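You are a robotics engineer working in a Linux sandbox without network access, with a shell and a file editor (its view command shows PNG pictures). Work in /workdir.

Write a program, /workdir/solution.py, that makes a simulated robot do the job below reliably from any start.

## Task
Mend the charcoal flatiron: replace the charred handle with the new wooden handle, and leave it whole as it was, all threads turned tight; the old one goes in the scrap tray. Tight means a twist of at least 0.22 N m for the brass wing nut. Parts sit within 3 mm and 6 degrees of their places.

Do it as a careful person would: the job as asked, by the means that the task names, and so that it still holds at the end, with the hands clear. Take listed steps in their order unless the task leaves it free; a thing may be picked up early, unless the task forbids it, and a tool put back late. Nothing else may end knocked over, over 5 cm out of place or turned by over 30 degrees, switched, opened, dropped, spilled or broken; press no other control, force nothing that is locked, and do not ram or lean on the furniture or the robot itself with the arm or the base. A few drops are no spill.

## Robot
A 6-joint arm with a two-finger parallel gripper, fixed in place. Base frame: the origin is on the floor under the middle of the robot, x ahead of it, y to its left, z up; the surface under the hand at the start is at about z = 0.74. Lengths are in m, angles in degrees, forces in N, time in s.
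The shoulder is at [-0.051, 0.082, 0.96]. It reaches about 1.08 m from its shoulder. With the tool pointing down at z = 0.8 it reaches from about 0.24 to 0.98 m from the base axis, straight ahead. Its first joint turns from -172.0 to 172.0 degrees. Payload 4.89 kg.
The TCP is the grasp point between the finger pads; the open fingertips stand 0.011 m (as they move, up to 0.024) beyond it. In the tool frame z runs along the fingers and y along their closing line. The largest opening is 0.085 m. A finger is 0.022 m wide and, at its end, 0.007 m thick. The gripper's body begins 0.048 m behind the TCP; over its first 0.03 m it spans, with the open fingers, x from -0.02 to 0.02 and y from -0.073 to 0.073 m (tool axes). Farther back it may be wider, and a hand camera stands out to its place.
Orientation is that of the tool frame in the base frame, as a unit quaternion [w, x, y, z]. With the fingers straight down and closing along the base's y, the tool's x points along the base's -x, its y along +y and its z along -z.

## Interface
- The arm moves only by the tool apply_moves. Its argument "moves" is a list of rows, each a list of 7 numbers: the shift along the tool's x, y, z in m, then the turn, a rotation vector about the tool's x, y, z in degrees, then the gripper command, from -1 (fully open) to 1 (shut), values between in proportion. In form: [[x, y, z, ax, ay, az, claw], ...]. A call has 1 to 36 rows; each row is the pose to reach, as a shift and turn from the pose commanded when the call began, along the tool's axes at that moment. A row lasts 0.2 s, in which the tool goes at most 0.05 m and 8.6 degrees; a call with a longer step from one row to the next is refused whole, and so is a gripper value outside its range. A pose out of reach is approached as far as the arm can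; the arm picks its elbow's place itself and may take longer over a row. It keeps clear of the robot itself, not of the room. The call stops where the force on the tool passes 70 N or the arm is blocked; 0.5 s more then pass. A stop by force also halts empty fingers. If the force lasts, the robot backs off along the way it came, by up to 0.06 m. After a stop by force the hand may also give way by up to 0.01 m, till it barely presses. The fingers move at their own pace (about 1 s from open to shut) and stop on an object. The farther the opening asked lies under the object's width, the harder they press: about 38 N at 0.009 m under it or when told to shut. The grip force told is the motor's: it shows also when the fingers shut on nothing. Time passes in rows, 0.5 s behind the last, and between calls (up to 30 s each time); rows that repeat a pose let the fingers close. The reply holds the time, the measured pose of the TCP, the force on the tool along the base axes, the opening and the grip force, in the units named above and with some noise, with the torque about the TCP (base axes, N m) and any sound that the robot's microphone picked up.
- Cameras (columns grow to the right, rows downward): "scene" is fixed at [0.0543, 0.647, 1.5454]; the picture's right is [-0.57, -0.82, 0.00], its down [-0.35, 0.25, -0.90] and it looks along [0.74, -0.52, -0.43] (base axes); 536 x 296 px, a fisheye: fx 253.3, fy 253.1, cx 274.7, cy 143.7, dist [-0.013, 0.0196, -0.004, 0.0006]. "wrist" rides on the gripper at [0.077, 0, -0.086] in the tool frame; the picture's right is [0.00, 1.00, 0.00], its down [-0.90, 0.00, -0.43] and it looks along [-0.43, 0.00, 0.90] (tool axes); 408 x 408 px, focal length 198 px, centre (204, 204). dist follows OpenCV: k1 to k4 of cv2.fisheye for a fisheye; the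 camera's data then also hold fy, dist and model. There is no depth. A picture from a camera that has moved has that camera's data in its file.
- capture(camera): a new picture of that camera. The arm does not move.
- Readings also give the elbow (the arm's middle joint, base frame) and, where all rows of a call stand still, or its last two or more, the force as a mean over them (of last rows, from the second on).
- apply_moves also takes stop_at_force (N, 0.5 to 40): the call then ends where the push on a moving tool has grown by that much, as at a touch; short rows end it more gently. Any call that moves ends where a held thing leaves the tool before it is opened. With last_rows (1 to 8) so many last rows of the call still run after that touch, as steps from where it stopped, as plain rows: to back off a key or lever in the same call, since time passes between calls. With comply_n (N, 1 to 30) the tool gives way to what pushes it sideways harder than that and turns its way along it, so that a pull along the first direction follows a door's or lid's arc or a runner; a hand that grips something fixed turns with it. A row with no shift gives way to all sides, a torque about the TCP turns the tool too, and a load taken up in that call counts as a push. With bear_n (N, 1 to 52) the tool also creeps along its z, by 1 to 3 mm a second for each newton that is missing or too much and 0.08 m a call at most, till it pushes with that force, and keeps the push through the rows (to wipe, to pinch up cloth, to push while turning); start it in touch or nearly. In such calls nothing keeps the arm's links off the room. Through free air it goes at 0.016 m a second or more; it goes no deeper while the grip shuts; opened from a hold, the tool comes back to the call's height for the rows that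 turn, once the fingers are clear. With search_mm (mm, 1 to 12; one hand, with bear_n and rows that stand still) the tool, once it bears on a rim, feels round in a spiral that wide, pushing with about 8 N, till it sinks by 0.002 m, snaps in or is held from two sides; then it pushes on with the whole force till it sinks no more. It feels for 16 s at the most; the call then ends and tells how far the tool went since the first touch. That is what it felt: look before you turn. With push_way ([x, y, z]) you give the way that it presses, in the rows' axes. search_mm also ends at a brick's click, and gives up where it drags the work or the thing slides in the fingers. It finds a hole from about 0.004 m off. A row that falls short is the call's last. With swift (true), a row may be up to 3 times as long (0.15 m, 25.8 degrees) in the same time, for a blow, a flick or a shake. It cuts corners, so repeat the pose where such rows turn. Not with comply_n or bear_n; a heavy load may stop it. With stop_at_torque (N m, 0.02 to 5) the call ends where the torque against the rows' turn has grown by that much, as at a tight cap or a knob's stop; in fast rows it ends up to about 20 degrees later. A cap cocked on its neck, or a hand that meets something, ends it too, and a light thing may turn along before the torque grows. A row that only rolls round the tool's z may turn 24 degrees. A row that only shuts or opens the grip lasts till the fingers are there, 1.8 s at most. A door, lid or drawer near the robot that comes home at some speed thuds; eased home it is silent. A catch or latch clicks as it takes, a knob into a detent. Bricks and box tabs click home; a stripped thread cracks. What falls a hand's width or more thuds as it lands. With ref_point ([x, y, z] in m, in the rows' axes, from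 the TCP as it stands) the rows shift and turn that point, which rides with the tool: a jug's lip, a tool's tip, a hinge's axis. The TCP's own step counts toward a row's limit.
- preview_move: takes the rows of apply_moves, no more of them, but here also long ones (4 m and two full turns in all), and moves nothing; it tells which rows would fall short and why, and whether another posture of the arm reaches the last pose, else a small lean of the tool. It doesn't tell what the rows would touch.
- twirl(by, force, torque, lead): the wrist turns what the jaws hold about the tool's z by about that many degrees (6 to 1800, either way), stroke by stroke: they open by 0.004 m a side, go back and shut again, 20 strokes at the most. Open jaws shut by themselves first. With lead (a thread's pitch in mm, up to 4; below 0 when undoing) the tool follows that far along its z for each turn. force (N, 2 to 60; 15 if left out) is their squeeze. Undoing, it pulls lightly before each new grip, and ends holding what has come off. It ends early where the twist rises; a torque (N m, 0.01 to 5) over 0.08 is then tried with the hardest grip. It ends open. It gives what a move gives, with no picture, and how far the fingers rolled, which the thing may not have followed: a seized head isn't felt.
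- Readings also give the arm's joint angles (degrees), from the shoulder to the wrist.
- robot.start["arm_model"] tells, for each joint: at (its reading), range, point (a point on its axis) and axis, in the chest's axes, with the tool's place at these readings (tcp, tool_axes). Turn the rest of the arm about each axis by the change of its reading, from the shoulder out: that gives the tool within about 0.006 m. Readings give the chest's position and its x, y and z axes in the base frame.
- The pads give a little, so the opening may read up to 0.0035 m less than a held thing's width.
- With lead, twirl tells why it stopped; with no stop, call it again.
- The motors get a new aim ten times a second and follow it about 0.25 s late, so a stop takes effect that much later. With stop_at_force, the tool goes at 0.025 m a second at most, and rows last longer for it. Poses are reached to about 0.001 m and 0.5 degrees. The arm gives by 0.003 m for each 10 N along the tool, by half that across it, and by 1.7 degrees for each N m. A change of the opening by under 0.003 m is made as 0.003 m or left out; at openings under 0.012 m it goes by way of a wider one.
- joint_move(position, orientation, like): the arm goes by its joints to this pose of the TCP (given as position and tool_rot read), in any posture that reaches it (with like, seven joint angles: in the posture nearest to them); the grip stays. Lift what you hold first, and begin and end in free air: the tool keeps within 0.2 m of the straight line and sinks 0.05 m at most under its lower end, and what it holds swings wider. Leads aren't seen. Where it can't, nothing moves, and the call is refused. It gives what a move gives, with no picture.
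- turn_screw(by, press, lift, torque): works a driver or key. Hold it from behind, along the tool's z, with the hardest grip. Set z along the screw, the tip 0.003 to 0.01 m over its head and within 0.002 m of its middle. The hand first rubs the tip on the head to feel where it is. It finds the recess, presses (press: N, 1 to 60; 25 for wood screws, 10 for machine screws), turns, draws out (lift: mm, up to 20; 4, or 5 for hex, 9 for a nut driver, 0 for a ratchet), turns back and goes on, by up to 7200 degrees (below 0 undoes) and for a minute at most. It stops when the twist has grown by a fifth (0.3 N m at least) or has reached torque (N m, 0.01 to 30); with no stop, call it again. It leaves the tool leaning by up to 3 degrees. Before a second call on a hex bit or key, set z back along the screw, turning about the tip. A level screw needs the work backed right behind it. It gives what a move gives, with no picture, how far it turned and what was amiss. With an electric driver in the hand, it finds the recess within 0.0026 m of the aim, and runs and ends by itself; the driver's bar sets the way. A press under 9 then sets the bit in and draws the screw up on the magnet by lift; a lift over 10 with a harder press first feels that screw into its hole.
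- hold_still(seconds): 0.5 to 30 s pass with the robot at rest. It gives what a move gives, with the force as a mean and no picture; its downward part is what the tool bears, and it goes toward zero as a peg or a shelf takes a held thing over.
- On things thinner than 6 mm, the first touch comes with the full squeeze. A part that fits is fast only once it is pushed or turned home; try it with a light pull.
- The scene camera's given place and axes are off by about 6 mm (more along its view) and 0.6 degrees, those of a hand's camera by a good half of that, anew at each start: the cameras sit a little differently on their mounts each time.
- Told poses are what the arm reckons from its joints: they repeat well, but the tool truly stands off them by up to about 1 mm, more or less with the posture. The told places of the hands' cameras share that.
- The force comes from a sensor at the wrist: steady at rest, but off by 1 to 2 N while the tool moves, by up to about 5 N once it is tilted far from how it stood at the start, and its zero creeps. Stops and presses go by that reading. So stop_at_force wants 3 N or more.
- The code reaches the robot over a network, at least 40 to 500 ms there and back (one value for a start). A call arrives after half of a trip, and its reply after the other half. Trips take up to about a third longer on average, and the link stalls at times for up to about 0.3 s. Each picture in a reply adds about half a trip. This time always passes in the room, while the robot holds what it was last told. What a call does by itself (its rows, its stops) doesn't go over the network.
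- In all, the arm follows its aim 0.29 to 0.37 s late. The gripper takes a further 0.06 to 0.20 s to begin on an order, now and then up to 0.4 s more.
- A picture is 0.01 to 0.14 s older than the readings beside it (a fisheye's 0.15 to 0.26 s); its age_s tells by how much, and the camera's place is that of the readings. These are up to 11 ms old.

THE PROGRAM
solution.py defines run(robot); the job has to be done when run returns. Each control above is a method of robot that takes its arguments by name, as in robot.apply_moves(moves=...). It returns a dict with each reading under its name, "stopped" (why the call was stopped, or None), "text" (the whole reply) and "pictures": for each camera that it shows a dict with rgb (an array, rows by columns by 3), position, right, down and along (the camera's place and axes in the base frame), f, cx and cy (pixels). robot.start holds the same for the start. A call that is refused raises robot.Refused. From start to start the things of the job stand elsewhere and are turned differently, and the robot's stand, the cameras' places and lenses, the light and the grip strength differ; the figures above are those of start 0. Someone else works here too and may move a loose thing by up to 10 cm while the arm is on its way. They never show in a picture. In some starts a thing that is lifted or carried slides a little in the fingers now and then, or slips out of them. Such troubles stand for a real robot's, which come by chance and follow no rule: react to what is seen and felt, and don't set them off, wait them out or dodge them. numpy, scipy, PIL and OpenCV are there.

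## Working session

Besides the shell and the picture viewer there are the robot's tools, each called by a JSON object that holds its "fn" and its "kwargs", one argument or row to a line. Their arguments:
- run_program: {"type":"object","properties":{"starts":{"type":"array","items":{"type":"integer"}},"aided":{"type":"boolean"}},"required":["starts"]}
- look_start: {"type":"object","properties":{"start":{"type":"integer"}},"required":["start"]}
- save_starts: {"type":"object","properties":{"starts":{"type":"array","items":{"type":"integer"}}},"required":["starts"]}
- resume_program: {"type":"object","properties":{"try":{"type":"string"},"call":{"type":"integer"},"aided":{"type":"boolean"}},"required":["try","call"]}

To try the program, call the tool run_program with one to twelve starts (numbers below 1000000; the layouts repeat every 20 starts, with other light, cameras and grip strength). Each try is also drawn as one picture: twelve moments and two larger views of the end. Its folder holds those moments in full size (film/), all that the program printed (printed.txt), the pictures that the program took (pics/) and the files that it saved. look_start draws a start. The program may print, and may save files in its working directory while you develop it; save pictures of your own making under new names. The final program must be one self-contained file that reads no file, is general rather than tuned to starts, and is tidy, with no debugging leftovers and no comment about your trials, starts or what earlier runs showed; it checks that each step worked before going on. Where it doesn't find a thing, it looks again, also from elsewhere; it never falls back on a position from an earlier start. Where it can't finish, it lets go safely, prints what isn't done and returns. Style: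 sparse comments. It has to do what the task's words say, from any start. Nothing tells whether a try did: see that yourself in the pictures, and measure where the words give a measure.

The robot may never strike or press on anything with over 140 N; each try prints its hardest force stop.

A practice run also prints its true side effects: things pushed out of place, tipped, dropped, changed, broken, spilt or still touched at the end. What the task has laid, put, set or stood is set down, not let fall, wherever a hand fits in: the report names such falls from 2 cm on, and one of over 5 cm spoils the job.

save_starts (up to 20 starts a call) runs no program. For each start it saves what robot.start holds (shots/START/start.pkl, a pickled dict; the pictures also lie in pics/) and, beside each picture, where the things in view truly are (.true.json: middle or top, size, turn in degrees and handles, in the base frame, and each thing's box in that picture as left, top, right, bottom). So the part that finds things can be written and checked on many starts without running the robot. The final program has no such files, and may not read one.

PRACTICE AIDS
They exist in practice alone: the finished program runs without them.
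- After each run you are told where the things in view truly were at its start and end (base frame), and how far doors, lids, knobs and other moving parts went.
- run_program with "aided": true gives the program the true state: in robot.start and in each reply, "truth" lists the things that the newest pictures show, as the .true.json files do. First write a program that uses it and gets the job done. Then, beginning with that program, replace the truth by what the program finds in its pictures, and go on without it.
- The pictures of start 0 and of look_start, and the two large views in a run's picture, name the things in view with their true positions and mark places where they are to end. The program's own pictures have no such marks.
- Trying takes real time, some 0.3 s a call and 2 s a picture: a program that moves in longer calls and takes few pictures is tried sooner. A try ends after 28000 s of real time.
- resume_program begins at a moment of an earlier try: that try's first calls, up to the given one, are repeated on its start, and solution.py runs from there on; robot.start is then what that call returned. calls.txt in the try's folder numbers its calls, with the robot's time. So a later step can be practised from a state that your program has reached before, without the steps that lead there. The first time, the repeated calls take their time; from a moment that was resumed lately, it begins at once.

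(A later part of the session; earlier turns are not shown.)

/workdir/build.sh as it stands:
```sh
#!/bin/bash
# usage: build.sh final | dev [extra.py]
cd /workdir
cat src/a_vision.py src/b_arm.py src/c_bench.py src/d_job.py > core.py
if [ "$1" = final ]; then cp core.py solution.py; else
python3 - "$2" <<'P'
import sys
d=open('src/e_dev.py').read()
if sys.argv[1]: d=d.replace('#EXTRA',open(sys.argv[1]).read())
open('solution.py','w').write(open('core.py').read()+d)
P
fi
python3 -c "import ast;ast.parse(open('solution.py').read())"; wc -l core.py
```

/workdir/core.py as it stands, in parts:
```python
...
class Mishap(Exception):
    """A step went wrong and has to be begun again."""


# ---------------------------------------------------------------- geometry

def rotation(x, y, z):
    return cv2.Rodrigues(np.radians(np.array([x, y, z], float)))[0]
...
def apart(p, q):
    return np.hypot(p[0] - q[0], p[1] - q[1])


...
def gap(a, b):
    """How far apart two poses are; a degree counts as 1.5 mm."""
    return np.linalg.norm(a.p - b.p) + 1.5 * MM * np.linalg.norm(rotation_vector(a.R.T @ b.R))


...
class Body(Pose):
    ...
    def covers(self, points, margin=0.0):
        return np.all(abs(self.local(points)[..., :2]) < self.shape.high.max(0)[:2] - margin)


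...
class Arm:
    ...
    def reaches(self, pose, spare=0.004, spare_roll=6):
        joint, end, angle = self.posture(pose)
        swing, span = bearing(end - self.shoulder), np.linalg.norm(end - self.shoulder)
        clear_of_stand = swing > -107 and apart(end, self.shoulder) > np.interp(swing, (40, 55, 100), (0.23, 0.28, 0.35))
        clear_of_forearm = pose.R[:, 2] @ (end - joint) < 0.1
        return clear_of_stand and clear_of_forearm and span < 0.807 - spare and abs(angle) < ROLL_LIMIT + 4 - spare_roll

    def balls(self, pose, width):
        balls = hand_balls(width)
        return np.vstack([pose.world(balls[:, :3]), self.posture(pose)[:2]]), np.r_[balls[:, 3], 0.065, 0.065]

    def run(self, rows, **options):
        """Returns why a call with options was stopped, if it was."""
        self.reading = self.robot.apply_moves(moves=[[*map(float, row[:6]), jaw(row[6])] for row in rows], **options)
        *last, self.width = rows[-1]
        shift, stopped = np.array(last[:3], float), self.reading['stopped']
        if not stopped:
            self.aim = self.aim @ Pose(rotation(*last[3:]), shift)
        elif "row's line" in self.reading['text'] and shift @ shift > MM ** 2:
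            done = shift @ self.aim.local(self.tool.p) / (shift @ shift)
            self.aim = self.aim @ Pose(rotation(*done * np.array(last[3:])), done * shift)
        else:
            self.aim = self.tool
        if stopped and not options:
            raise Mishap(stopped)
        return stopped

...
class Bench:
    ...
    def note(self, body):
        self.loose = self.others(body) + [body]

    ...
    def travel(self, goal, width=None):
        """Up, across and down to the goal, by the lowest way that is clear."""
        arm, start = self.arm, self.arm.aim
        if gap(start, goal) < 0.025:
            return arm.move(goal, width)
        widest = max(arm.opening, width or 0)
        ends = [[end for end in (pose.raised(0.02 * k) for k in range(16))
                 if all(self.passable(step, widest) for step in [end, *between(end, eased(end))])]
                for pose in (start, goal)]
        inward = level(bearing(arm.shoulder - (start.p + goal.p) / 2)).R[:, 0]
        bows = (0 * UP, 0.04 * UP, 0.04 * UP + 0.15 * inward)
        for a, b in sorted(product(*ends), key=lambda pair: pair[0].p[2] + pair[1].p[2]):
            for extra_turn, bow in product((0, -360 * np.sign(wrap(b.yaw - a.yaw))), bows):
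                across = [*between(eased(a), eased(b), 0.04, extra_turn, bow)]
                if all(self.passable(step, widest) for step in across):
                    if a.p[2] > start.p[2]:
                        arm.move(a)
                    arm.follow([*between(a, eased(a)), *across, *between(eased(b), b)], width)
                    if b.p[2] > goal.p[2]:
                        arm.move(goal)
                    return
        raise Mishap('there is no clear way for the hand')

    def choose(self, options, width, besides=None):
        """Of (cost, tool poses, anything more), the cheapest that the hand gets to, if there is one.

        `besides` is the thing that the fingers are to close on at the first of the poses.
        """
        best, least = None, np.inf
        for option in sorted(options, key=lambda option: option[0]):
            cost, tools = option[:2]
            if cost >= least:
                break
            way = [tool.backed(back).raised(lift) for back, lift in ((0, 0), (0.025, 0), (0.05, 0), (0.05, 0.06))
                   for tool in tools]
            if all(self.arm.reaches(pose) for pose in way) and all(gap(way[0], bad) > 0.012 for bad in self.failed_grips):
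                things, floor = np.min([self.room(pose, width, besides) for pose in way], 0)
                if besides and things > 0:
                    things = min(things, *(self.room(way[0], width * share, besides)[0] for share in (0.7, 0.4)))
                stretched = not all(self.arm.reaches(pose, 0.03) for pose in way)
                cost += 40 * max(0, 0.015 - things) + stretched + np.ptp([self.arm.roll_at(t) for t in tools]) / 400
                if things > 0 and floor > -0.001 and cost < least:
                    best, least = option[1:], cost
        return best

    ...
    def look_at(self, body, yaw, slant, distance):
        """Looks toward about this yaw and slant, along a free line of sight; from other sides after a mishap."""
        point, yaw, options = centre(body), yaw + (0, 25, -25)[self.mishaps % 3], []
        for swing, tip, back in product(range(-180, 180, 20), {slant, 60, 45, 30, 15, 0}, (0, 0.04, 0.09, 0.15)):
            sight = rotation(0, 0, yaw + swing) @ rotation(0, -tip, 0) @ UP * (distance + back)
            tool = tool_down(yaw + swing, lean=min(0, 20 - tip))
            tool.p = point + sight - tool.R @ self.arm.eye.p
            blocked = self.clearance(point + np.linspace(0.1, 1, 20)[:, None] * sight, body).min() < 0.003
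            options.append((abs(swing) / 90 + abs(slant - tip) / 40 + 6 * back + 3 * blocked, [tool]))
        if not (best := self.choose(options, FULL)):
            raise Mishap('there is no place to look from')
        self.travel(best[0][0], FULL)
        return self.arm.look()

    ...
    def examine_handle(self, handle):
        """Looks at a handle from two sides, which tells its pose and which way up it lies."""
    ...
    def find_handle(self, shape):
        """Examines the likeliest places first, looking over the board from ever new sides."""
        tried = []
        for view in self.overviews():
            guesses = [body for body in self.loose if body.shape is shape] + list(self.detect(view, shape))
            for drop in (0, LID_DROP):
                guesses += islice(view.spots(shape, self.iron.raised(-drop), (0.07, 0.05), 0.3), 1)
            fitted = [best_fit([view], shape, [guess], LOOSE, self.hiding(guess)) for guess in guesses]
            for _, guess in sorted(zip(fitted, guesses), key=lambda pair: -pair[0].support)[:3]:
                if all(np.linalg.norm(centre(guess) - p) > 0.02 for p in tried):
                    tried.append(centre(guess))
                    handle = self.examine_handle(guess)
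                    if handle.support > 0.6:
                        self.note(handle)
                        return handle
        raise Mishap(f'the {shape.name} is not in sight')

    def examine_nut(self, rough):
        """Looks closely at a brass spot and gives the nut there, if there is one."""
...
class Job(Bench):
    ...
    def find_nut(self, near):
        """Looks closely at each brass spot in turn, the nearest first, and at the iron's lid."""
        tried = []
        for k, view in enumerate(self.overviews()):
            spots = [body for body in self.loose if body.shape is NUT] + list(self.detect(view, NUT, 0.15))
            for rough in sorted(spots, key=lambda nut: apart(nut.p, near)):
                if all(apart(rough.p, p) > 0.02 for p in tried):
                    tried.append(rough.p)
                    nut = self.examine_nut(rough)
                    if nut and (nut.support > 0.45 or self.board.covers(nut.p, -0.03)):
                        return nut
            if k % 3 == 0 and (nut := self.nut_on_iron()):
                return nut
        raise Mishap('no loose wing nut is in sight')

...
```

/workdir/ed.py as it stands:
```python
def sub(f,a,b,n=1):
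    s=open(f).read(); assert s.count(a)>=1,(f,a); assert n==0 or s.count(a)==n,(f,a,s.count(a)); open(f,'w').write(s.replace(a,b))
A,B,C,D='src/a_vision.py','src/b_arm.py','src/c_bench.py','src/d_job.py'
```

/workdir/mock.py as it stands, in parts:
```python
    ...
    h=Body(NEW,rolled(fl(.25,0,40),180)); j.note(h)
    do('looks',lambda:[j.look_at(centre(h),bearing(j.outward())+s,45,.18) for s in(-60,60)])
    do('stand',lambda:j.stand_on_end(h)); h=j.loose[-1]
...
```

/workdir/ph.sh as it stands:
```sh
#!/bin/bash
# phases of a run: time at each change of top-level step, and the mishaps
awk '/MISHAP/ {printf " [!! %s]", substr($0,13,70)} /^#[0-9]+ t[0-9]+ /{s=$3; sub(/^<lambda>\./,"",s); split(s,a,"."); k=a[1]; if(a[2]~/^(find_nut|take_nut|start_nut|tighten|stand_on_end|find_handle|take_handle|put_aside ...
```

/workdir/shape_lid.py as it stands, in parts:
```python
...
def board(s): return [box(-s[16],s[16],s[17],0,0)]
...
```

```bash
cd /workdir; cat > /tmp/p1.py <<'E'
from ed import *
sub(A,'''    """A step went wrong and has to be begun again."""
''','''    """A step went wrong and has to be begun again."""


class OutOfReach(Mishap):
    """No safe motion was found, and nothing has moved."""
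''')
sub(B,"np.r_[balls[:, 3], 0.065, 0.065]","np.r_[balls[:, 3], 0.095, 0.095]")
sub(B,'''        if stopped and not options:
            raise Mishap(stopped)
''','''        if 'leant on' in self.reading['text']:
            raise Mishap('the arm touched something')
        if stopped and not options:
            raise Mishap(stopped)
''')
sub(C,"raise Mishap('there is no clear way for the hand')","raise OutOfReach('there is no clear way for the hand')")
sub(C,"raise Mishap('there is no place to look from')","raise OutOfReach('there is no place to look from')")
sub(C,'''                    handle = self.examine_handle(guess)
                    if handle.support > 0.6:
                        self.note(handle)
                        return handle
''','''                    with suppress(OutOfReach):
                        handle = self.examine_handle(guess)
                        if handle.support > 0.6:
                            self.note(handle)
                            return handle
''')
sub(D,'''                    nut = self.examine_nut(rough)
                    if nut and (nut.support > 0.45 or self.board.covers(nut.p, -0.03)):
                        return nut
''','''                    with suppress(OutOfReach):
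                        nut = self.examine_nut(rough)
                        if nut and (nut.support > 0.45 or self.board.covers(nut.p, -0.03)):
                            return nut
''')
E
PYTHONPATH=. python3 /tmp/p1.py && ./build.sh dev && sed -i 's/j.look_at(centre(h),/j.look_at(h,/' mock.py && python3 mock.py 2>&1 | cut -c1-170; awk 'length>120 {print FILENAME": "FNR": "length}' src/[a-d]*.py
```

```text
1410 core.py
0 overview cpu 0.0 sim 4  [('cha', [0, 0, 0], 0), ('new', [250, 0, -120], 0)]
0 nut aside cpu 0.4 sim 13  [('cha', [0, 0, 0], 0), ('new', [250, 0, -120], 0), ('win', [175, 110, -120], 0)]
0 nut aside cpu 0.4 sim 12  [('cha', [0, 0, 0], 0), ('new', [250, 0, -120], 0), ('win', [175, 110, -120], 0), ('win', [78, 110, -120], 0)]
0 take old cpu 0.2 sim 11  [('new', [250, 0, -120], 0), ('win', [175, 110, -120], 0), ('win', [78, 110, -120], 0)]
0 tray cpu 0.1 sim 12  [('new', [250, 0, -120], 0), ('win', [175, 110, -120], 0), ('win', [78, 110, -120], 0), ('cha', [-229, 5, -116], 0)]
0 looks cpu 0.2 sim 12  [('win', [175, 110, -120], 0), ('win', [78, 110, -120], 0), ('cha', [-229, 5, -116], 0), ('new', [250, 0, -99], 180)]
0 stand cpu 0.7 sim 30  [('win', [175, 110, -120], 0), ('win', [78, 110, -120], 0), ('cha', [-229, 5, -116], 0), ('new', [267, 52, -39], 89)]
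0 looks cpu 0.2 sim 12  [('win', [175, 110, -120], 0), ('win', [78, 110, -120], 0), ('cha', [-229, 5, -116], 0), ('new', [267, 52, -39], 89)]
0 lay cpu 0.5 sim 30  [('win', [175, 110, -120], 0), ('win', [78, 110, -120], 0), ('cha', [-229, 5, -116], 0), ('new', [296, 43, -120], 0)]
0 beside cpu 1.1 sim 20  [('win', [175, 110, -120], 0), ('win', [78, 110, -120], 0), ('cha', [-229, 5, -116], 0), ('new', [-10, 70, -120], 0)]
0 beside cpu 2.5 sim 17  [('win', [175, 110, -120], 0), ('win', [78, 110, -120], 0), ('cha', [-229, 5, -116], 0), ('new', [-10, -70, -120], 0)]
0 lid cpu 0.3 sim 18  [('win', [175, 110, -120], 0), ('win', [78, 110, -120], 0), ('cha', [-229, 5, -116], 0)]
0 posts cpu 0.0 sim 4  [('win', [175, 110, -120], 0), ('win', [78, 110, -120], 0), ('cha', [-229, 5, -116], 0)]
0 wall cpu 1.7 sim 21  [('cha', [-229, 5, -116], 0), ('new', [0, 0, 0], 0), ('win', [151, 110, -120], 0)]
0 wall cpu 2.3 sim 29  [('cha', [-229, 5, -116], 0), ('new', [0, 0, 0], 0), ('win', [175, 110, -120], 0)]
0 under cpu 1.4 sim 25  [('cha', [-229, 5, -116], 0), ('new', [0, 0, 0], 0), ('win', [151, 110, -120], 0)]
0 heel cpu 1.5 sim 29  [('cha', [-229, 5, -116], 0), ('new', [0, 0, 0], 0), ('win', [151, 110, -120], 0)]
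0 right cpu 0.9 sim 31  [('cha', [-229, 5, -116], 0), ('new', [0, 0, 0], 0), ('win', [151, 110, -120], 0), ('win', [274, 106, -113], 30)]
7 overview cpu 0.0 sim 3  [('cha', [0, 0, 0], 0), ('new', [250, 0, -120], 0)]
7 nut aside cpu 0.3 sim 13  [('cha', [0, 0, 0], 0), ('new', [250, 0, -120], 0), ('win', [175, 110, -120], 0)]
7 nut aside cpu 0.4 sim 12  [('cha', [0, 0, 0], 0), ('new', [250, 0, -120], 0), ('win', [175, 110, -120], 0), ('win', [78, 110, -120], 0)]
7 take old cpu 0.1 sim 13  [('new', [250, 0, -120], 0), ('win', [175, 110, -120], 0), ('win', [78, 110, -120], 0)]
7 tray cpu 0.1 sim 12  [('new', [250, 0, -120], 0), ('win', [175, 110, -120], 0), ('win', [78, 110, -120], 0), ('cha', [-229, 5, -116], 0)]
7 looks cpu 0.2 sim 11  [('win', [175, 110, -120], 0), ('win', [78, 110, -120], 0), ('cha', [-229, 5, -116], 0), ('new', [250, 0, -99], 180)]
7 stand cpu 0.7 sim 30  [('win', [175, 110, -120], 0), ('win', [78, 110, -120], 0), ('cha', [-229, 5, -116], 0), ('new', [291, 86, -39], 89)]
7 looks cpu 0.2 sim 12  [('win', [175, 110, -120], 0), ('win', [78, 110, -120], 0), ('cha', [-229, 5, -116], 0), ('new', [291, 86, -39], 89)]
7 lay cpu 0.5 sim 30  [('win', [175, 110, -120], 0), ('win', [78, 110, -120], 0), ('cha', [-229, 5, -116], 0), ('new', [296, 43, -120], 0)]
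7 beside cpu 0.9 sim 21  [('win', [175, 110, -120], 0), ('win', [78, 110, -120], 0), ('cha', [-229, 5, -116], 0), ('new', [-10, 70, -120], 0)]
7 beside cpu 1.9 sim 18  [('win', [175, 110, -120], 0), ('win', [78, 110, -120], 0), ('cha', [-229, 5, -116], 0), ('new', [-10, -70, -120], 0)]
7 lid cpu 0.3 sim 19  [('win', [175, 110, -120], 0), ('win', [78, 110, -120], 0), ('cha', [-229, 5, -116], 0)]
7 posts cpu 0.0 sim 4  [('win', [175, 110, -120], 0), ('win', [78, 110, -120], 0), ('cha', [-229, 5, -116], 0)]
7 wall cpu 1.6 sim 21  [('cha', [-229, 5, -116], 0), ('new', [0, 0, 0], 0), ('win', [151, 110, -120], 0)]
7 wall cpu 1.9 sim 29  [('cha', [-229, 5, -116], 0), ('new', [0, 0, 0], 0), ('win', [175, 110, -120], 0)]
7 under cpu 1.2 sim 25  [('cha', [-229, 5, -116], 0), ('new', [0, 0, 0], 0), ('win', [151, 110, -120], 0)]
7 heel cpu 1.1 sim 0 MISHAP the fingers do not fit round the wing nut [('cha', [-229, 5, -116], 0), ('new', [0, 0, 0], 0)]
7 right cpu 0.6 sim 21  [('cha', [-229, 5, -116], 0), ('new', [0, 0, 0], 0), ('win', [221, 114, -113], 30)]
5 overview cpu 0.0 sim 4  [('cha', [0, 0, 0], 0), ('new', [250, 0, -120], 0)]
5 nut aside cpu 0.3 sim 13  [('cha', [0, 0, 0], 0), ('new', [250, 0, -120], 0), ('win', [175, 110, -120], 0)]
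5 nut aside cpu 0.4 sim 12  [('cha', [0, 0, 0], 0), ('new', [250, 0, -120], 0), ('win', [175, 110, -120], 0), ('win', [78, 110, -120], 0)]
5 take old cpu 0.1 sim 12  [('new', [250, 0, -120], 0), ('win', [175, 110, -120], 0), ('win', [78, 110, -120], 0)]
5 tray cpu 0.1 sim 12  [('new', [250, 0, -120], 0), ('win', [175, 110, -120], 0), ('win', [78, 110, -120], 0), ('cha', [-229, 5, -116], 0)]
5 looks cpu 0.2 sim 11  [('win', [175, 110, -120], 0), ('win', [78, 110, -120], 0), ('cha', [-229, 5, -116], 0), ('new', [250, 0, -99], 180)]
5 stand cpu 0.7 sim 29  [('win', [175, 110, -120], 0), ('win', [78, 110, -120], 0), ('cha', [-229, 5, -116], 0), ('new', [263, 49, -39], 89)]
5 looks cpu 0.3 sim 12  [('win', [175, 110, -120], 0), ('win', [78, 110, -120], 0), ('cha', [-229, 5, -116], 0), ('new', [263, 49, -39], 89)]
5 lay cpu 0.4 sim 36  [('win', [175, 110, -120], 0), ('win', [78, 110, -120], 0), ('cha', [-229, 5, -116], 0), ('new', [248, 10, -120], 0)]
5 beside cpu 1.0 sim 20  [('win', [175, 110, -120], 0), ('win', [78, 110, -120], 0), ('cha', [-229, 5, -116], 0), ('new', [-10, 70, -120], 0)]
5 beside cpu 2.3 sim 17  [('win', [175, 110, -120], 0), ('win', [78, 110, -120], 0), ('cha', [-229, 5, -116], 0), ('new', [-10, -70, -120], 0)]
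5 lid cpu 0.2 sim 18  [('win', [175, 110, -120], 0), ('win', [78, 110, -120], 0), ('cha', [-229, 5, -116], 0)]
5 posts cpu 0.0 sim 4  [('win', [175, 110, -120], 0), ('win', [78, 110, -120], 0), ('cha', [-229, 5, -116], 0)]
5 wall cpu 1.9 sim 21  [('cha', [-229, 5, -116], 0), ('new', [0, 0, 0], 0), ('win', [151, 110, -120], 0)]
5 wall cpu 2.0 sim 29  [('cha', [-229, 5, -116], 0), ('new', [0, 0, 0], 0), ('win', [175, 110, -120], 0)]
5 under cpu 1.4 sim 25  [('cha', [-229, 5, -116], 0), ('new', [0, 0, 0], 0), ('win', [151, 110, -120], 0)]
5 heel cpu 1.8 sim 29  [('cha', [-229, 5, -116], 0), ('new', [0, 0, 0], 0), ('win', [151, 110, -120], 0)]
5 right cpu 0.7 sim 26  [('cha', [-229, 5, -116], 0), ('new', [0, 0, 0], 0), ('win', [151, 110, -120], 0), ('win', [292, 79, -113], 30)]
6 overview cpu 0.0 sim 3  [('cha', [0, 0, 0], 0), ('new', [250, 0, -120], 0)]
6 nut aside cpu 0.4 sim 14  [('cha', [0, 0, 0], 0), ('new', [250, 0, -120], 0), ('win', [296, -90, -120], 0)]
6 nut aside cpu 0.4 sim 10  [('cha', [0, 0, 0], 0), ('new', [250, 0, -120], 0), ('win', [296, -90, -120], 0), ('win', [175, 110, -120], 0)]
6 take old cpu 0.1 sim 12  [('new', [250, 0, -120], 0), ('win', [296, -90, -120], 0), ('win', [175, 110, -120], 0)]
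6 tray cpu 0.1 sim 12  [('new', [250, 0, -120], 0), ('win', [296, -90, -120], 0), ('win', [175, 110, -120], 0), ('cha', [-229, 5, -116], 0)]
6 looks cpu 0.3 sim 12  [('win', [296, -90, -120], 0), ('win', [175, 110, -120], 0), ('cha', [-229, 5, -116], 0), ('new', [250, 0, -99], 180)]
6 stand cpu 0.6 sim 24  [('win', [296, -90, -120], 0), ('win', [175, 110, -120], 0), ('cha', [-229, 5, -116], 0), ('new', [277, 1, -39], 90)]
6 looks cpu 0.3 sim 12  [('win', [296, -90, -120], 0), ('win', [175, 110, -120], 0), ('cha', [-229, 5, -116], 0), ('new', [277, 1, -39], 90)]
6 lay cpu 0.5 sim 32  [('win', [296, -90, -120], 0), ('win', [175, 110, -120], 0), ('cha', [-229, 5, -116], 0), ('new', [248, 43, -120], 0)]
6 beside cpu 1.7 sim 21  [('win', [296, -90, -120], 0), ('win', [175, 110, -120], 0), ('cha', [-229, 5, -116], 0), ('new', [-10, 70, -120], 0)]
6 beside cpu 1.1 sim 22  [('win', [296, -90, -120], 0), ('win', [175, 110, -120], 0), ('cha', [-229, 5, -116], 0), ('new', [-10, -70, -120], 0)]
6 lid cpu 0.2 sim 13  [('win', [296, -90, -120], 0), ('win', [175, 110, -120], 0), ('cha', [-229, 5, -116], 0)]
6 posts cpu 0.0 sim 4  [('win', [296, -90, -120], 0), ('win', [175, 110, -120], 0), ('cha', [-229, 5, -116], 0)]
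6 wall cpu 1.9 sim 31  [('cha', [-229, 5, -116], 0), ('new', [0, 0, 0], 0), ('win', [199, -90, -120], 0)]
6 wall cpu 1.8 sim 24  [('cha', [-229, 5, -116], 0), ('new', [0, 0, 0], 0), ('win', [199, -90, -120], 0)]
6 under cpu 1.4 sim 25  [('cha', [-229, 5, -116], 0), ('new', [0, 0, 0], 0), ('win', [199, -90, -120], 0)]
6 heel cpu 1.7 sim 28  [('cha', [-229, 5, -116], 0), ('new', [0, 0, 0], 0), ('win', [199, -90, -120], 0)]
6 right cpu 0.6 sim 24  [('cha', [-229, 5, -116], 0), ('new', [0, 0, 0], 0), ('win', [199, -90, -120], 0), ('win', [298, -20, -113], 30)]
1 overview cpu 0.0 sim 3  [('cha', [0, 0, 0], 0), ('new', [250, 0, -120], 0)]
1 nut aside cpu 0.4 sim 14  [('cha', [0, 0, 0], 0), ('new', [250, 0, -120], 0), ('win', [296, -90, -120], 0)]
1 nut aside cpu 0.4 sim 10  [('cha', [0, 0, 0], 0), ('new', [250, 0, -120], 0), ('win', [296, -90, -120], 0), ('win', [175, 110, -120], 0)]
1 take old cpu 0.1 sim 12  [('new', [250, 0, -120], 0), ('win', [296, -90, -120], 0), ('win', [175, 110, -120], 0)]
1 tray cpu 0.1 sim 12  [('new', [250, 0, -120], 0), ('win', [296, -90, -120], 0), ('win', [175, 110, -120], 0), ('cha', [-229, 5, -116], 0)]
1 looks cpu 0.2 sim 12  [('win', [296, -90, -120], 0), ('win', [175, 110, -120], 0), ('cha', [-229, 5, -116], 0), ('new', [250, 0, -99], 180)]
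1 stand cpu 0.5 sim 22  [('win', [296, -90, -120], 0), ('win', [175, 110, -120], 0), ('cha', [-229, 5, -116], 0), ('new', [180, -81, -39], 90)]
1 looks cpu 0.2 sim 10  [('win', [296, -90, -120], 0), ('win', [175, 110, -120], 0), ('cha', [-229, 5, -116], 0), ('new', [180, -81, -39], 90)]
1 lay cpu 0.4 sim 25  [('win', [296, -90, -120], 0), ('win', [175, 110, -120], 0), ('cha', [-229, 5, -116], 0), ('new', [223, -23, -120], 0)]
1 beside cpu 2.1 sim 19  [('win', [296, -90, -120], 0), ('win', [175, 110, -120], 0), ('cha', [-229, 5, -116], 0), ('new', [-10, 70, -120], 0)]
1 beside cpu 1.0 sim 22  [('win', [296, -90, -120], 0), ('win', [175, 110, -120], 0), ('cha', [-229, 5, -116], 0), ('new', [-10, -70, -120], 0)]
1 lid cpu 0.2 sim 13  [('win', [296, -90, -120], 0), ('win', [175, 110, -120], 0), ('cha', [-229, 5, -116], 0)]
1 posts cpu 0.0 sim 4  [('win', [296, -90, -120], 0), ('win', [175, 110, -120], 0), ('cha', [-229, 5, -116], 0)]
1 wall cpu 2.3 sim 30  [('cha', [-229, 5, -116], 0), ('new', [0, 0, 0], 0), ('win', [199, -90, -120], 0)]
1 wall cpu 1.9 sim 23  [('cha', [-229, 5, -116], 0), ('new', [0, 0, 0], 0), ('win', [199, -90, -120], 0)]
1 under cpu 1.5 sim 27  [('cha', [-229, 5, -116], 0), ('new', [0, 0, 0], 0), ('win', [199, -90, -120], 0)]
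1 heel cpu 1.7 sim 28  [('cha', [-229, 5, -116], 0), ('new', [0, 0, 0], 0), ('win', [199, -90, -120], 0)]
1 right cpu 0.7 sim 23  [('cha', [-229, 5, -116], 0), ('new', [0, 0, 0], 0), ('win', [199, -90, -120], 0), ('win', [294, -86, -113], 30)]
src/b_arm.py: 95: 121
src/c_bench.py: 151: 122
```

```bash
cd /workdir; cat > /tmp/p2.py <<'E'
from ed import *
sub(B,'''        clear_of_stand = swing > -107 and apart(end, self.shoulder) > np.interp(swing, (40, 55, 100), (0.23, 0.28, 0.35))
''','''        nearest = np.interp(swing, (40, 55, 100), (0.23, 0.28, 0.35))
        clear_of_stand = swing > -107 and apart(end, self.shoulder) > nearest
''')
sub(C,'''            if all(self.arm.reaches(pose) for pose in way) and all(gap(way[0], bad) > 0.012 for bad in self.failed_grips):
''','''            if all(map(self.arm.reaches, way)) and all(gap(way[0], bad) > 0.012 for bad in self.failed_grips):
''')
E
PYTHONPATH=. python3 /tmp/p2.py && ./build.sh dev; awk 'length>120 {print FILENAME": "FNR": "length}' src/[a-d]*.py
```

```text
1411 core.py
```

{"fn": "run_program", "kwargs": {
  "starts": [86,87,88,89,90,91,92,93,94,95,96,97]
}}

```text
start 86: the program ran to its end; ended at 913 s after 357 calls; force stops 0; side effects: none; picture: runs/026_start86/film.png
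truly, at the start (base frame, m): new wooden handle middle [0.688, 0.116, 0.762], turned 36.0 degrees; brass wing nut middle [0.645, 0.308, 0.897], turned 90.0 degrees; brass wing nut middle [0.645, 0.444, 0.897], turned 90.0 degrees; charred handle middle [0.645, 0.376, 0.882], turned 90.0 degrees; scrap top [0.65, 0.605, 0.756], turned 90.0 degrees
truly, at the end (base frame, m): new wooden handle middle [0.645, 0.377, 0.882], turned 90.0 degrees; brass wing nut middle [0.645, 0.444, 0.897], turned 91.0 degrees; brass wing nut middle [0.645, 0.308, 0.897], turned -88.0 degrees; charred handle middle [0.65, 0.605, 0.766], turned 180.0 degrees; scrap top [0.65, 0.605, 0.756], turned 90.0 degrees; charcoal flatiron middle [0.645, 0.363, 0.823], turned 90.0 degrees; teal work board middle [0.655, 0.37, 0.746], turned 90.0 degrees; scrap tray middle [0.65, 0.605, 0.764], turned 90.0 degrees
The flatiron is mended.
t 912.3

start 87: the program ran to its end; ended at 840 s after 342 calls; force stops 0; side effects: none; picture: runs/026_start87/film.png
truly, at the start (base frame, m): new wooden handle middle [0.297, 0.609, 0.762], turned 76.0 degrees; brass wing nut middle [0.408, 0.705, 0.897], turned 0.0 degrees; brass wing nut middle [0.544, 0.705, 0.897], turned 0.0 degrees; charred handle middle [0.476, 0.705, 0.882], turned 0.0 degrees; scrap top [0.705, 0.7, 0.756], turned 0.0 degrees
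truly, at the end (base frame, m): new wooden handle middle [0.478, 0.706, 0.882], turned 0.0 degrees; brass wing nut middle [0.545, 0.705, 0.897], turned 3.0 degrees; brass wing nut middle [0.409, 0.705, 0.897], turned 3.0 degrees; charred handle middle [0.707, 0.7, 0.766], turned 90.0 degrees; scrap top [0.705, 0.7, 0.756], turned 0.0 degrees; charcoal flatiron middle [0.463, 0.705, 0.823], turned 0.0 degrees; teal work board middle [0.47, 0.695, 0.746], turned 0.0 degrees; scrap tray middle [0.705, 0.7, 0.764], turned 0.0 degrees
The flatiron is mended.
t 839.7

start 88: the program ran to its end; ended at 896 s after 407 calls; force stops 0; side effects: none; picture: runs/026_start88/film.png
truly, at the start (base frame, m): new wooden handle middle [0.597, 0.046, 0.762], turned 40.0 degrees; charred handle middle [0.645, 0.376, 0.882], turned 90.0 degrees; scrap top [0.65, 0.605, 0.756], turned 90.0 degrees
truly, at the end (base frame, m): new wooden handle middle [0.646, 0.377, 0.882], turned 90.0 degrees; brass wing nut middle [0.645, 0.445, 0.897], turned -89.0 degrees; brass wing nut middle [0.645, 0.309, 0.897], turned -88.0 degrees; charred handle middle [0.65, 0.61, 0.766], turned 180.0 degrees; scrap top [0.65, 0.605, 0.756], turned 90.0 degrees; charcoal flatiron middle [0.645, 0.363, 0.823], turned 90.0 degrees; teal work board middle [0.655, 0.37, 0.746], turned 90.0 degrees; scrap tray middle [0.65, 0.605, 0.764], turned 90.0 degrees
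While fitting the new handle: the new handle sits askew in the fingers
While checking that the charred handle lies in the tray: the fingers do not fit round the charred handle
The flatiron is mended.
t 896.0

start 89: the program ran to its end; ended at 826 s after 347 calls; force stops 0; side effects: none; picture: runs/026_start89/film.png
truly, at the start (base frame, m): new wooden handle middle [0.03, 0.737, 0.762], turned 137.0 degrees; charred handle middle [0.326, 0.705, 0.882], turned 0.0 degrees; scrap top [0.555, 0.7, 0.756], turned 0.0 degrees
truly, at the end (base frame, m): new wooden handle middle [0.328, 0.706, 0.882], turned -180.0 degrees; brass wing nut middle [0.259, 0.706, 0.897], turned -14.0 degrees; brass wing nut middle [0.395, 0.706, 0.897], turned 2.0 degrees; charred handle middle [0.558, 0.7, 0.766], turned -90.0 degrees; scrap top [0.555, 0.7, 0.756], turned 0.0 degrees; charcoal flatiron middle [0.313, 0.706, 0.823], turned 0.0 degrees; teal work board middle [0.32, 0.695, 0.746], turned 0.0 degrees; scrap tray middle [0.555, 0.7, 0.764], turned 0.0 degrees
The flatiron is mended.
t 825.4

start 90: the program ran to its end; ended at 976 s after 403 calls; force stops 0; side effects: none; picture: runs/026_start90/film.png
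truly, at the start (base frame, m): new wooden handle middle [0.156, 0.701, 0.762], turned -55.0 degrees; brass wing nut middle [0.358, 0.655, 0.897], turned 0.0 degrees; brass wing nut middle [0.494, 0.655, 0.897], turned 0.0 degrees; charred handle middle [0.426, 0.655, 0.882], turned 0.0 degrees; scrap top [0.655, 0.65, 0.756], turned 0.0 degrees; charcoal flatiron middle [0.413, 0.655, 0.823], turned 0.0 degrees
truly, at the end (base frame, m): new wooden handle middle [0.428, 0.655, 0.882], turned 0.0 degrees; brass wing nut middle [0.359, 0.655, 0.897], turned 3.0 degrees; brass wing nut middle [0.495, 0.655, 0.897], turned -178.0 degrees; charred handle middle [0.657, 0.649, 0.766], turned -90.0 degrees; scrap top [0.655, 0.65, 0.756], turned 0.0 degrees; charcoal flatiron middle [0.414, 0.655, 0.823], turned 0.0 degrees; teal work board middle [0.42, 0.645, 0.746], turned 0.0 degrees; scrap tray middle [0.655, 0.65, 0.764], turned 0.0 degrees
While screwing a wing nut on tight: stopped in row 11: the held thing left the tool; the commanded pose is now the measured one
The flatiron is mended.
t 975.5

start 91: the program ran to its end; ended at 885 s after 344 calls; force stops 0; side effects: none; picture: runs/026_start91/film.png
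truly, at the start (base frame, m): new wooden handle middle [0.012, 0.747, 0.762], turned 50.0 degrees; brass wing nut middle [0.208, 0.705, 0.897], turned 0.0 degrees; brass wing nut middle [0.344, 0.705, 0.897], turned 0.0 degrees; charred handle middle [0.276, 0.705, 0.882], turned 0.0 degrees; scrap top [0.505, 0.7, 0.756], turned 0.0 degrees; charcoal flatiron middle [0.262, 0.705, 0.823], turned 0.0 degrees
truly, at the end (base frame, m): new wooden handle middle [0.277, 0.706, 0.882], turned 0.0 degrees; brass wing nut middle [0.208, 0.705, 0.897], turned 4.0 degrees; brass wing nut middle [0.344, 0.705, 0.897], turned 2.0 degrees; charred handle middle [0.508, 0.701, 0.766], turned -90.0 degrees; scrap top [0.505, 0.7, 0.756], turned 0.0 degrees; charcoal flatiron middle [0.263, 0.705, 0.823], turned 0.0 degrees; teal work board middle [0.27, 0.695, 0.746], turned 0.0 degrees; scrap tray middle [0.505, 0.7, 0.764], turned 0.0 degrees
The flatiron is mended.
t 884.7

start 92: the program ran to its end; ended at 805 s after 346 calls; force stops 0; side effects: none; picture: runs/026_start92/film.png
truly, at the start (base frame, m): new wooden handle middle [0.189, 0.608, 0.762], turned -44.0 degrees; brass wing nut middle [0.408, 0.655, 0.897], turned 0.0 degrees; brass wing nut middle [0.544, 0.655, 0.897], turned 0.0 degrees; charred handle middle [0.476, 0.655, 0.882], turned 0.0 degrees; scrap top [0.705, 0.65, 0.756], turned 0.0 degrees; charcoal flatiron middle [0.463, 0.655, 0.823], turned 0.0 degrees; teal work board middle [0.47, 0.645, 0.746], turned 0.0 degrees
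truly, at the end (base frame, m): new wooden handle middle [0.477, 0.655, 0.882], turned 0.0 degrees; brass wing nut middle [0.409, 0.655, 0.897], turned 3.0 degrees; brass wing nut middle [0.545, 0.655, 0.897], turned 3.0 degrees; charred handle middle [0.708, 0.65, 0.766], turned -90.0 degrees; scrap top [0.705, 0.65, 0.756], turned 0.0 degrees; charcoal flatiron middle [0.463, 0.655, 0.823], turned 0.0 degrees; teal work board middle [0.47, 0.645, 0.746], turned 0.0 degrees; scrap tray middle [0.705, 0.65, 0.764], turned 0.0 degrees
The flatiron is mended.
t 805.3

start 93: the program ran to its end; ended at 1388 s after 641 calls; force stops 1, the hardest at 70 N; side effects: none; picture: runs/026_start93/film.png
truly, at the start (base frame, m): new wooden handle middle [0.098, 0.683, 0.762], turned 28.0 degrees; brass wing nut middle [0.308, 0.655, 0.897], turned 0.0 degrees; brass wing nut middle [0.444, 0.655, 0.897], turned 0.0 degrees; charred handle middle [0.376, 0.655, 0.882], turned 0.0 degrees; scrap top [0.605, 0.65, 0.756], turned 0.0 degrees
truly, at the end (base frame, m): new wooden handle middle [0.377, 0.655, 0.882], turned 0.0 degrees; brass wing nut middle [0.309, 0.655, 0.897], turned 3.0 degrees; brass wing nut middle [0.445, 0.655, 0.897], turned 3.0 degrees; charred handle middle [0.637, 0.659, 0.766], turned -86.0 degrees; scrap top [0.605, 0.65, 0.756], turned 0.0 degrees; charcoal flatiron middle [0.363, 0.655, 0.823], turned 0.0 degrees; teal work board middle [0.37, 0.645, 0.746], turned 0.0 degrees; scrap tray middle [0.605, 0.65, 0.764], turned 0.0 degrees
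While taking a wing nut off: stopped in row 11: the held thing left the tool; the commanded pose is now the measured one
While putting the charred handle in the tray: the charred handle is not in sight
While screwing a wing nut on tight: the fingers missed the wing nut
While screwing a wing nut on tight: the wing nut has moved
While screwing a wing nut on tight: the fingers missed the wing nut
While screwing a wing nut on tight: the fingers missed the wing nut
While screwing a wing nut on tight: stopped in row 2: the force on the tool passed its limit at 70 N (the readings are from after the stop); the commanded pose is now the measured one
While screwing a wing nut on tight: the fingers missed the wing nut
While screwing a wing nut on tight: the fingers missed the wing nut
While screwing a wing nut on tight: stopped in row 1: the held thing left the tool; the commanded pose is now the measured one
The flatiron is mended.
t 1387.9

start 94: the program ran to its end; ended at 860 s after 344 calls; force stops 0; side effects: none; picture: runs/026_start94/film.png
truly, at the start (base frame, m): new wooden handle middle [0.103, 0.769, 0.762], turned 12.0 degrees; brass wing nut middle [0.308, 0.705, 0.897], turned 0.0 degrees; brass wing nut middle [0.444, 0.705, 0.897], turned 0.0 degrees; charred handle middle [0.376, 0.705, 0.882], turned 0.0 degrees; scrap top [0.605, 0.7, 0.756], turned 0.0 degrees; charcoal flatiron middle [0.363, 0.705, 0.823], turned 0.0 degrees
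truly, at the end (base frame, m): new wooden handle middle [0.378, 0.705, 0.882], turned 0.0 degrees; brass wing nut middle [0.309, 0.705, 0.897], turned 3.0 degrees; brass wing nut middle [0.445, 0.705, 0.897], turned 2.0 degrees; charred handle middle [0.605, 0.7, 0.766], turned -90.0 degrees; scrap top [0.605, 0.7, 0.756], turned 0.0 degrees; charcoal flatiron middle [0.364, 0.705, 0.823], turned 0.0 degrees; teal work board middle [0.37, 0.695, 0.746], turned 0.0 degrees; scrap tray middle [0.605, 0.7, 0.764], turned 0.0 degrees
The flatiron is mended.
t 859.2

start 95: the program ran to its end; ended at 854 s after 380 calls; force stops 0; side effects: none; picture: runs/026_start95/film.png
truly, at the start (base frame, m): new wooden handle middle [0.601, 0.046, 0.762], turned 112.0 degrees; brass wing nut middle [0.645, 0.208, 0.897], turned 90.0 degrees; brass wing nut middle [0.645, 0.344, 0.897], turned 90.0 degrees; charred handle middle [0.645, 0.276, 0.882], turned 90.0 degrees; scrap top [0.65, 0.505, 0.756], turned 90.0 degrees; charcoal flatiron middle [0.645, 0.262, 0.823], turned 90.0 degrees; teal work board middle [0.655, 0.27, 0.746], turned 90.0 degrees
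truly, at the end (base frame, m): new wooden handle middle [0.645, 0.277, 0.882], turned 90.0 degrees; brass wing nut middle [0.645, 0.208, 0.897], turned -88.0 degrees; brass wing nut middle [0.645, 0.344, 0.897], turned 93.0 degrees; charred handle middle [0.657, 0.507, 0.766], turned -180.0 degrees; scrap top [0.65, 0.505, 0.756], turned 90.0 degrees; charcoal flatiron middle [0.645, 0.263, 0.823], turned 90.0 degrees; teal work board middle [0.655, 0.27, 0.746], turned 90.0 degrees; scrap tray middle [0.65, 0.505, 0.764], turned 90.0 degrees
While screwing a wing nut on tight: stopped in row 6: the held thing left the tool; the commanded pose is now the measured one
The flatiron is mended.
t 853.8

start 96: the program ran to its end; ended at 980 s after 397 calls; force stops 0; side effects: none; picture: runs/026_start96/film.png
truly, at the start (base frame, m): new wooden handle middle [0.687, 0.066, 0.762], turned 115.0 degrees; brass wing nut middle [0.645, 0.308, 0.897], turned 90.0 degrees; brass wing nut middle [0.645, 0.444, 0.897], turned 90.0 degrees; charred handle middle [0.645, 0.376, 0.882], turned 90.0 degrees; scrap top [0.65, 0.605, 0.756], turned 90.0 degrees; charcoal flatiron middle [0.645, 0.362, 0.823], turned 90.0 degrees
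truly, at the end (base frame, m): new wooden handle middle [0.645, 0.377, 0.882], turned 90.0 degrees; brass wing nut middle [0.645, 0.308, 0.897], turned -88.0 degrees; brass wing nut middle [0.645, 0.444, 0.897], turned -88.0 degrees; charred handle middle [0.654, 0.607, 0.766], turned 180.0 degrees; scrap top [0.65, 0.605, 0.756], turned 90.0 degrees; charcoal flatiron middle [0.645, 0.363, 0.823], turned 90.0 degrees; teal work board middle [0.655, 0.37, 0.746], turned 90.0 degrees; scrap tray middle [0.65, 0.605, 0.764], turned 90.0 degrees
While taking a wing nut off: stopped in row 10: the held thing left the tool; the commanded pose is now the measured one
The flatiron is mended.
t 979.0

start 97: the program ran to its end; ended at 814 s after 346 calls; force stops 0; side effects: none; picture: runs/026_start97/film.png
truly, at the start (base frame, m): new wooden handle middle [0.037, 0.662, 0.762], turned 102.0 degrees; brass wing nut middle [0.208, 0.705, 0.897], turned 0.0 degrees; brass wing nut middle [0.344, 0.705, 0.897], turned 0.0 degrees; charred handle middle [0.276, 0.705, 0.882], turned 0.0 degrees; scrap top [0.505, 0.7, 0.756], turned 0.0 degrees; charcoal flatiron middle [0.263, 0.705, 0.823], turned 0.0 degrees
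truly, at the end (base frame, m): new wooden handle middle [0.277, 0.705, 0.882], turned 0.0 degrees; brass wing nut middle [0.208, 0.705, 0.897], turned 3.0 degrees; brass wing nut middle [0.344, 0.705, 0.897], turned 2.0 degrees; charred handle middle [0.505, 0.701, 0.766], turned -90.0 degrees; scrap top [0.505, 0.7, 0.756], turned 0.0 degrees; charcoal flatiron middle [0.263, 0.705, 0.823], turned 0.0 degrees; teal work board middle [0.27, 0.695, 0.746], turned 0.0 degrees; scrap tray middle [0.505, 0.7, 0.764], turned 0.0 degrees
The flatiron is mended.
t 813.8
```

```bash
cd /workdir; ./ph.sh 026_start93; ./ph.sh 026_start88; grep -n "MISHAP" runs/026_start93/log.txt runs/026_start88/log.txt | cut -c1-150
```

```text
 4:find_iron 11:calibrate 47:RM 168:RM.put_aside [!! RM stopped in row 11: the held thing left the tool; the comman] 175:withdraw 181:RM 315:RM.put_aside 335:OLD.find 355:OLD.take 366:OLD 388:OLD.find [!! OLD the charred handle is not in sight] 477:withdraw 483:OLD.find 500:OLD 502:clear_lid 506:NEW.find 527:NEW.take 542:NEW 565:NEW.find 586:FIT 594:FIT.take [!! FIT the fingers missed the wing nut] 620:withdraw 626:FIT 635:FIT.take [!! FIT the wing nut has moved] 654:withdraw 660:FIT 669:FIT.take [!! FIT the fingers missed the wing nut] 700:withdraw 707:FIT 721:FIT.take [!! FIT the fingers missed the wing nut] 748:withdraw 754:FIT 763:FIT.take [!! FIT stopped in row 2: the force on the tool passed its limit at 70] 787:withdraw 793:FIT 802:FIT.take [!! FIT the fingers missed the wing nut] 829:withdraw 835:FIT 844:FIT.take [!! FIT the fingers missed the wing nut] 874:withdraw 881:FIT 894:FIT.take [!! FIT stopped in row 1: the held thing left the tool; the commanded ] 923:withdraw 930:FIT 942:FIT.take 991:FIT 1003:FIT.take 1052:FIT 1064:FIT.take 1092:FIT.start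 1121:FIT 1189:FIT.tighten 1206:FIT 1222:FIT.take 1252:FIT.start 1278:FIT 1348:FIT.tighten 1364:FIT 1372:OLD.find 1387:OLD
 4:find_iron 7:calibrate 45:RM 159:RM.put_aside 181:RM 295:RM.put_aside 312:OLD.find 329:OLD.take 343:OLD 367:OLD.find 382:OLD 384:clear_lid 388:NEW.find 405:NEW.take [!! NEW the new handle sits askew in the fingers] 420:withdraw 424:withdraw.put_aside 426:withdraw 432:NEW.find 454:NEW.take 470:NEW 492:NEW.find 507:FIT 518:FIT.take 550:FIT.start 580:FIT 650:FIT.tighten 667:FIT 681:FIT.take 715:FIT.start 740:FIT 808:FIT.tighten 825:FIT 831:OLD.find [!! OLD the fingers do not fit round the charred handle] 873:withdraw 880:OLD.find 894:OLD
runs/026_start93/log.txt:75:!!!! MISHAP remove_nut stopped in row 11: the held thing left the tool; the commanded pose is now the measured one
runs/026_start93/log.txt:241:!!!! MISHAP scrap_old_handle the charred handle is not in sight
runs/026_start93/log.txt:331:!!!! MISHAP fit_nut the fingers missed the wing nut
runs/026_start93/log.txt:354:!!!! MISHAP fit_nut the wing nut has moved
runs/026_start93/log.txt:378:!!!! MISHAP fit_nut the fingers missed the wing nut
runs/026_start93/log.txt:402:!!!! MISHAP fit_nut the fingers missed the wing nut
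runs/026_start93/log.txt:425:!!!! MISHAP fit_nut stopped in row 2: the force on the tool passed its limit at 70 N (the readings are from after the sto
runs/026_start93/log.txt:448:!!!! MISHAP fit_nut the fingers missed the wing nut
runs/026_start93/log.txt:472:!!!! MISHAP fit_nut the fingers missed the wing nut
runs/026_start93/log.txt:497:!!!! MISHAP fit_nut stopped in row 1: the held thing left the tool; the commanded pose is now the measured one
runs/026_start88/log.txt:205:!!!! MISHAP fit_new_handle the new handle sits askew in the fingers
runs/026_start88/log.txt:433:!!!! MISHAP scrap_old_handle the fingers do not fit round the charred handle
```

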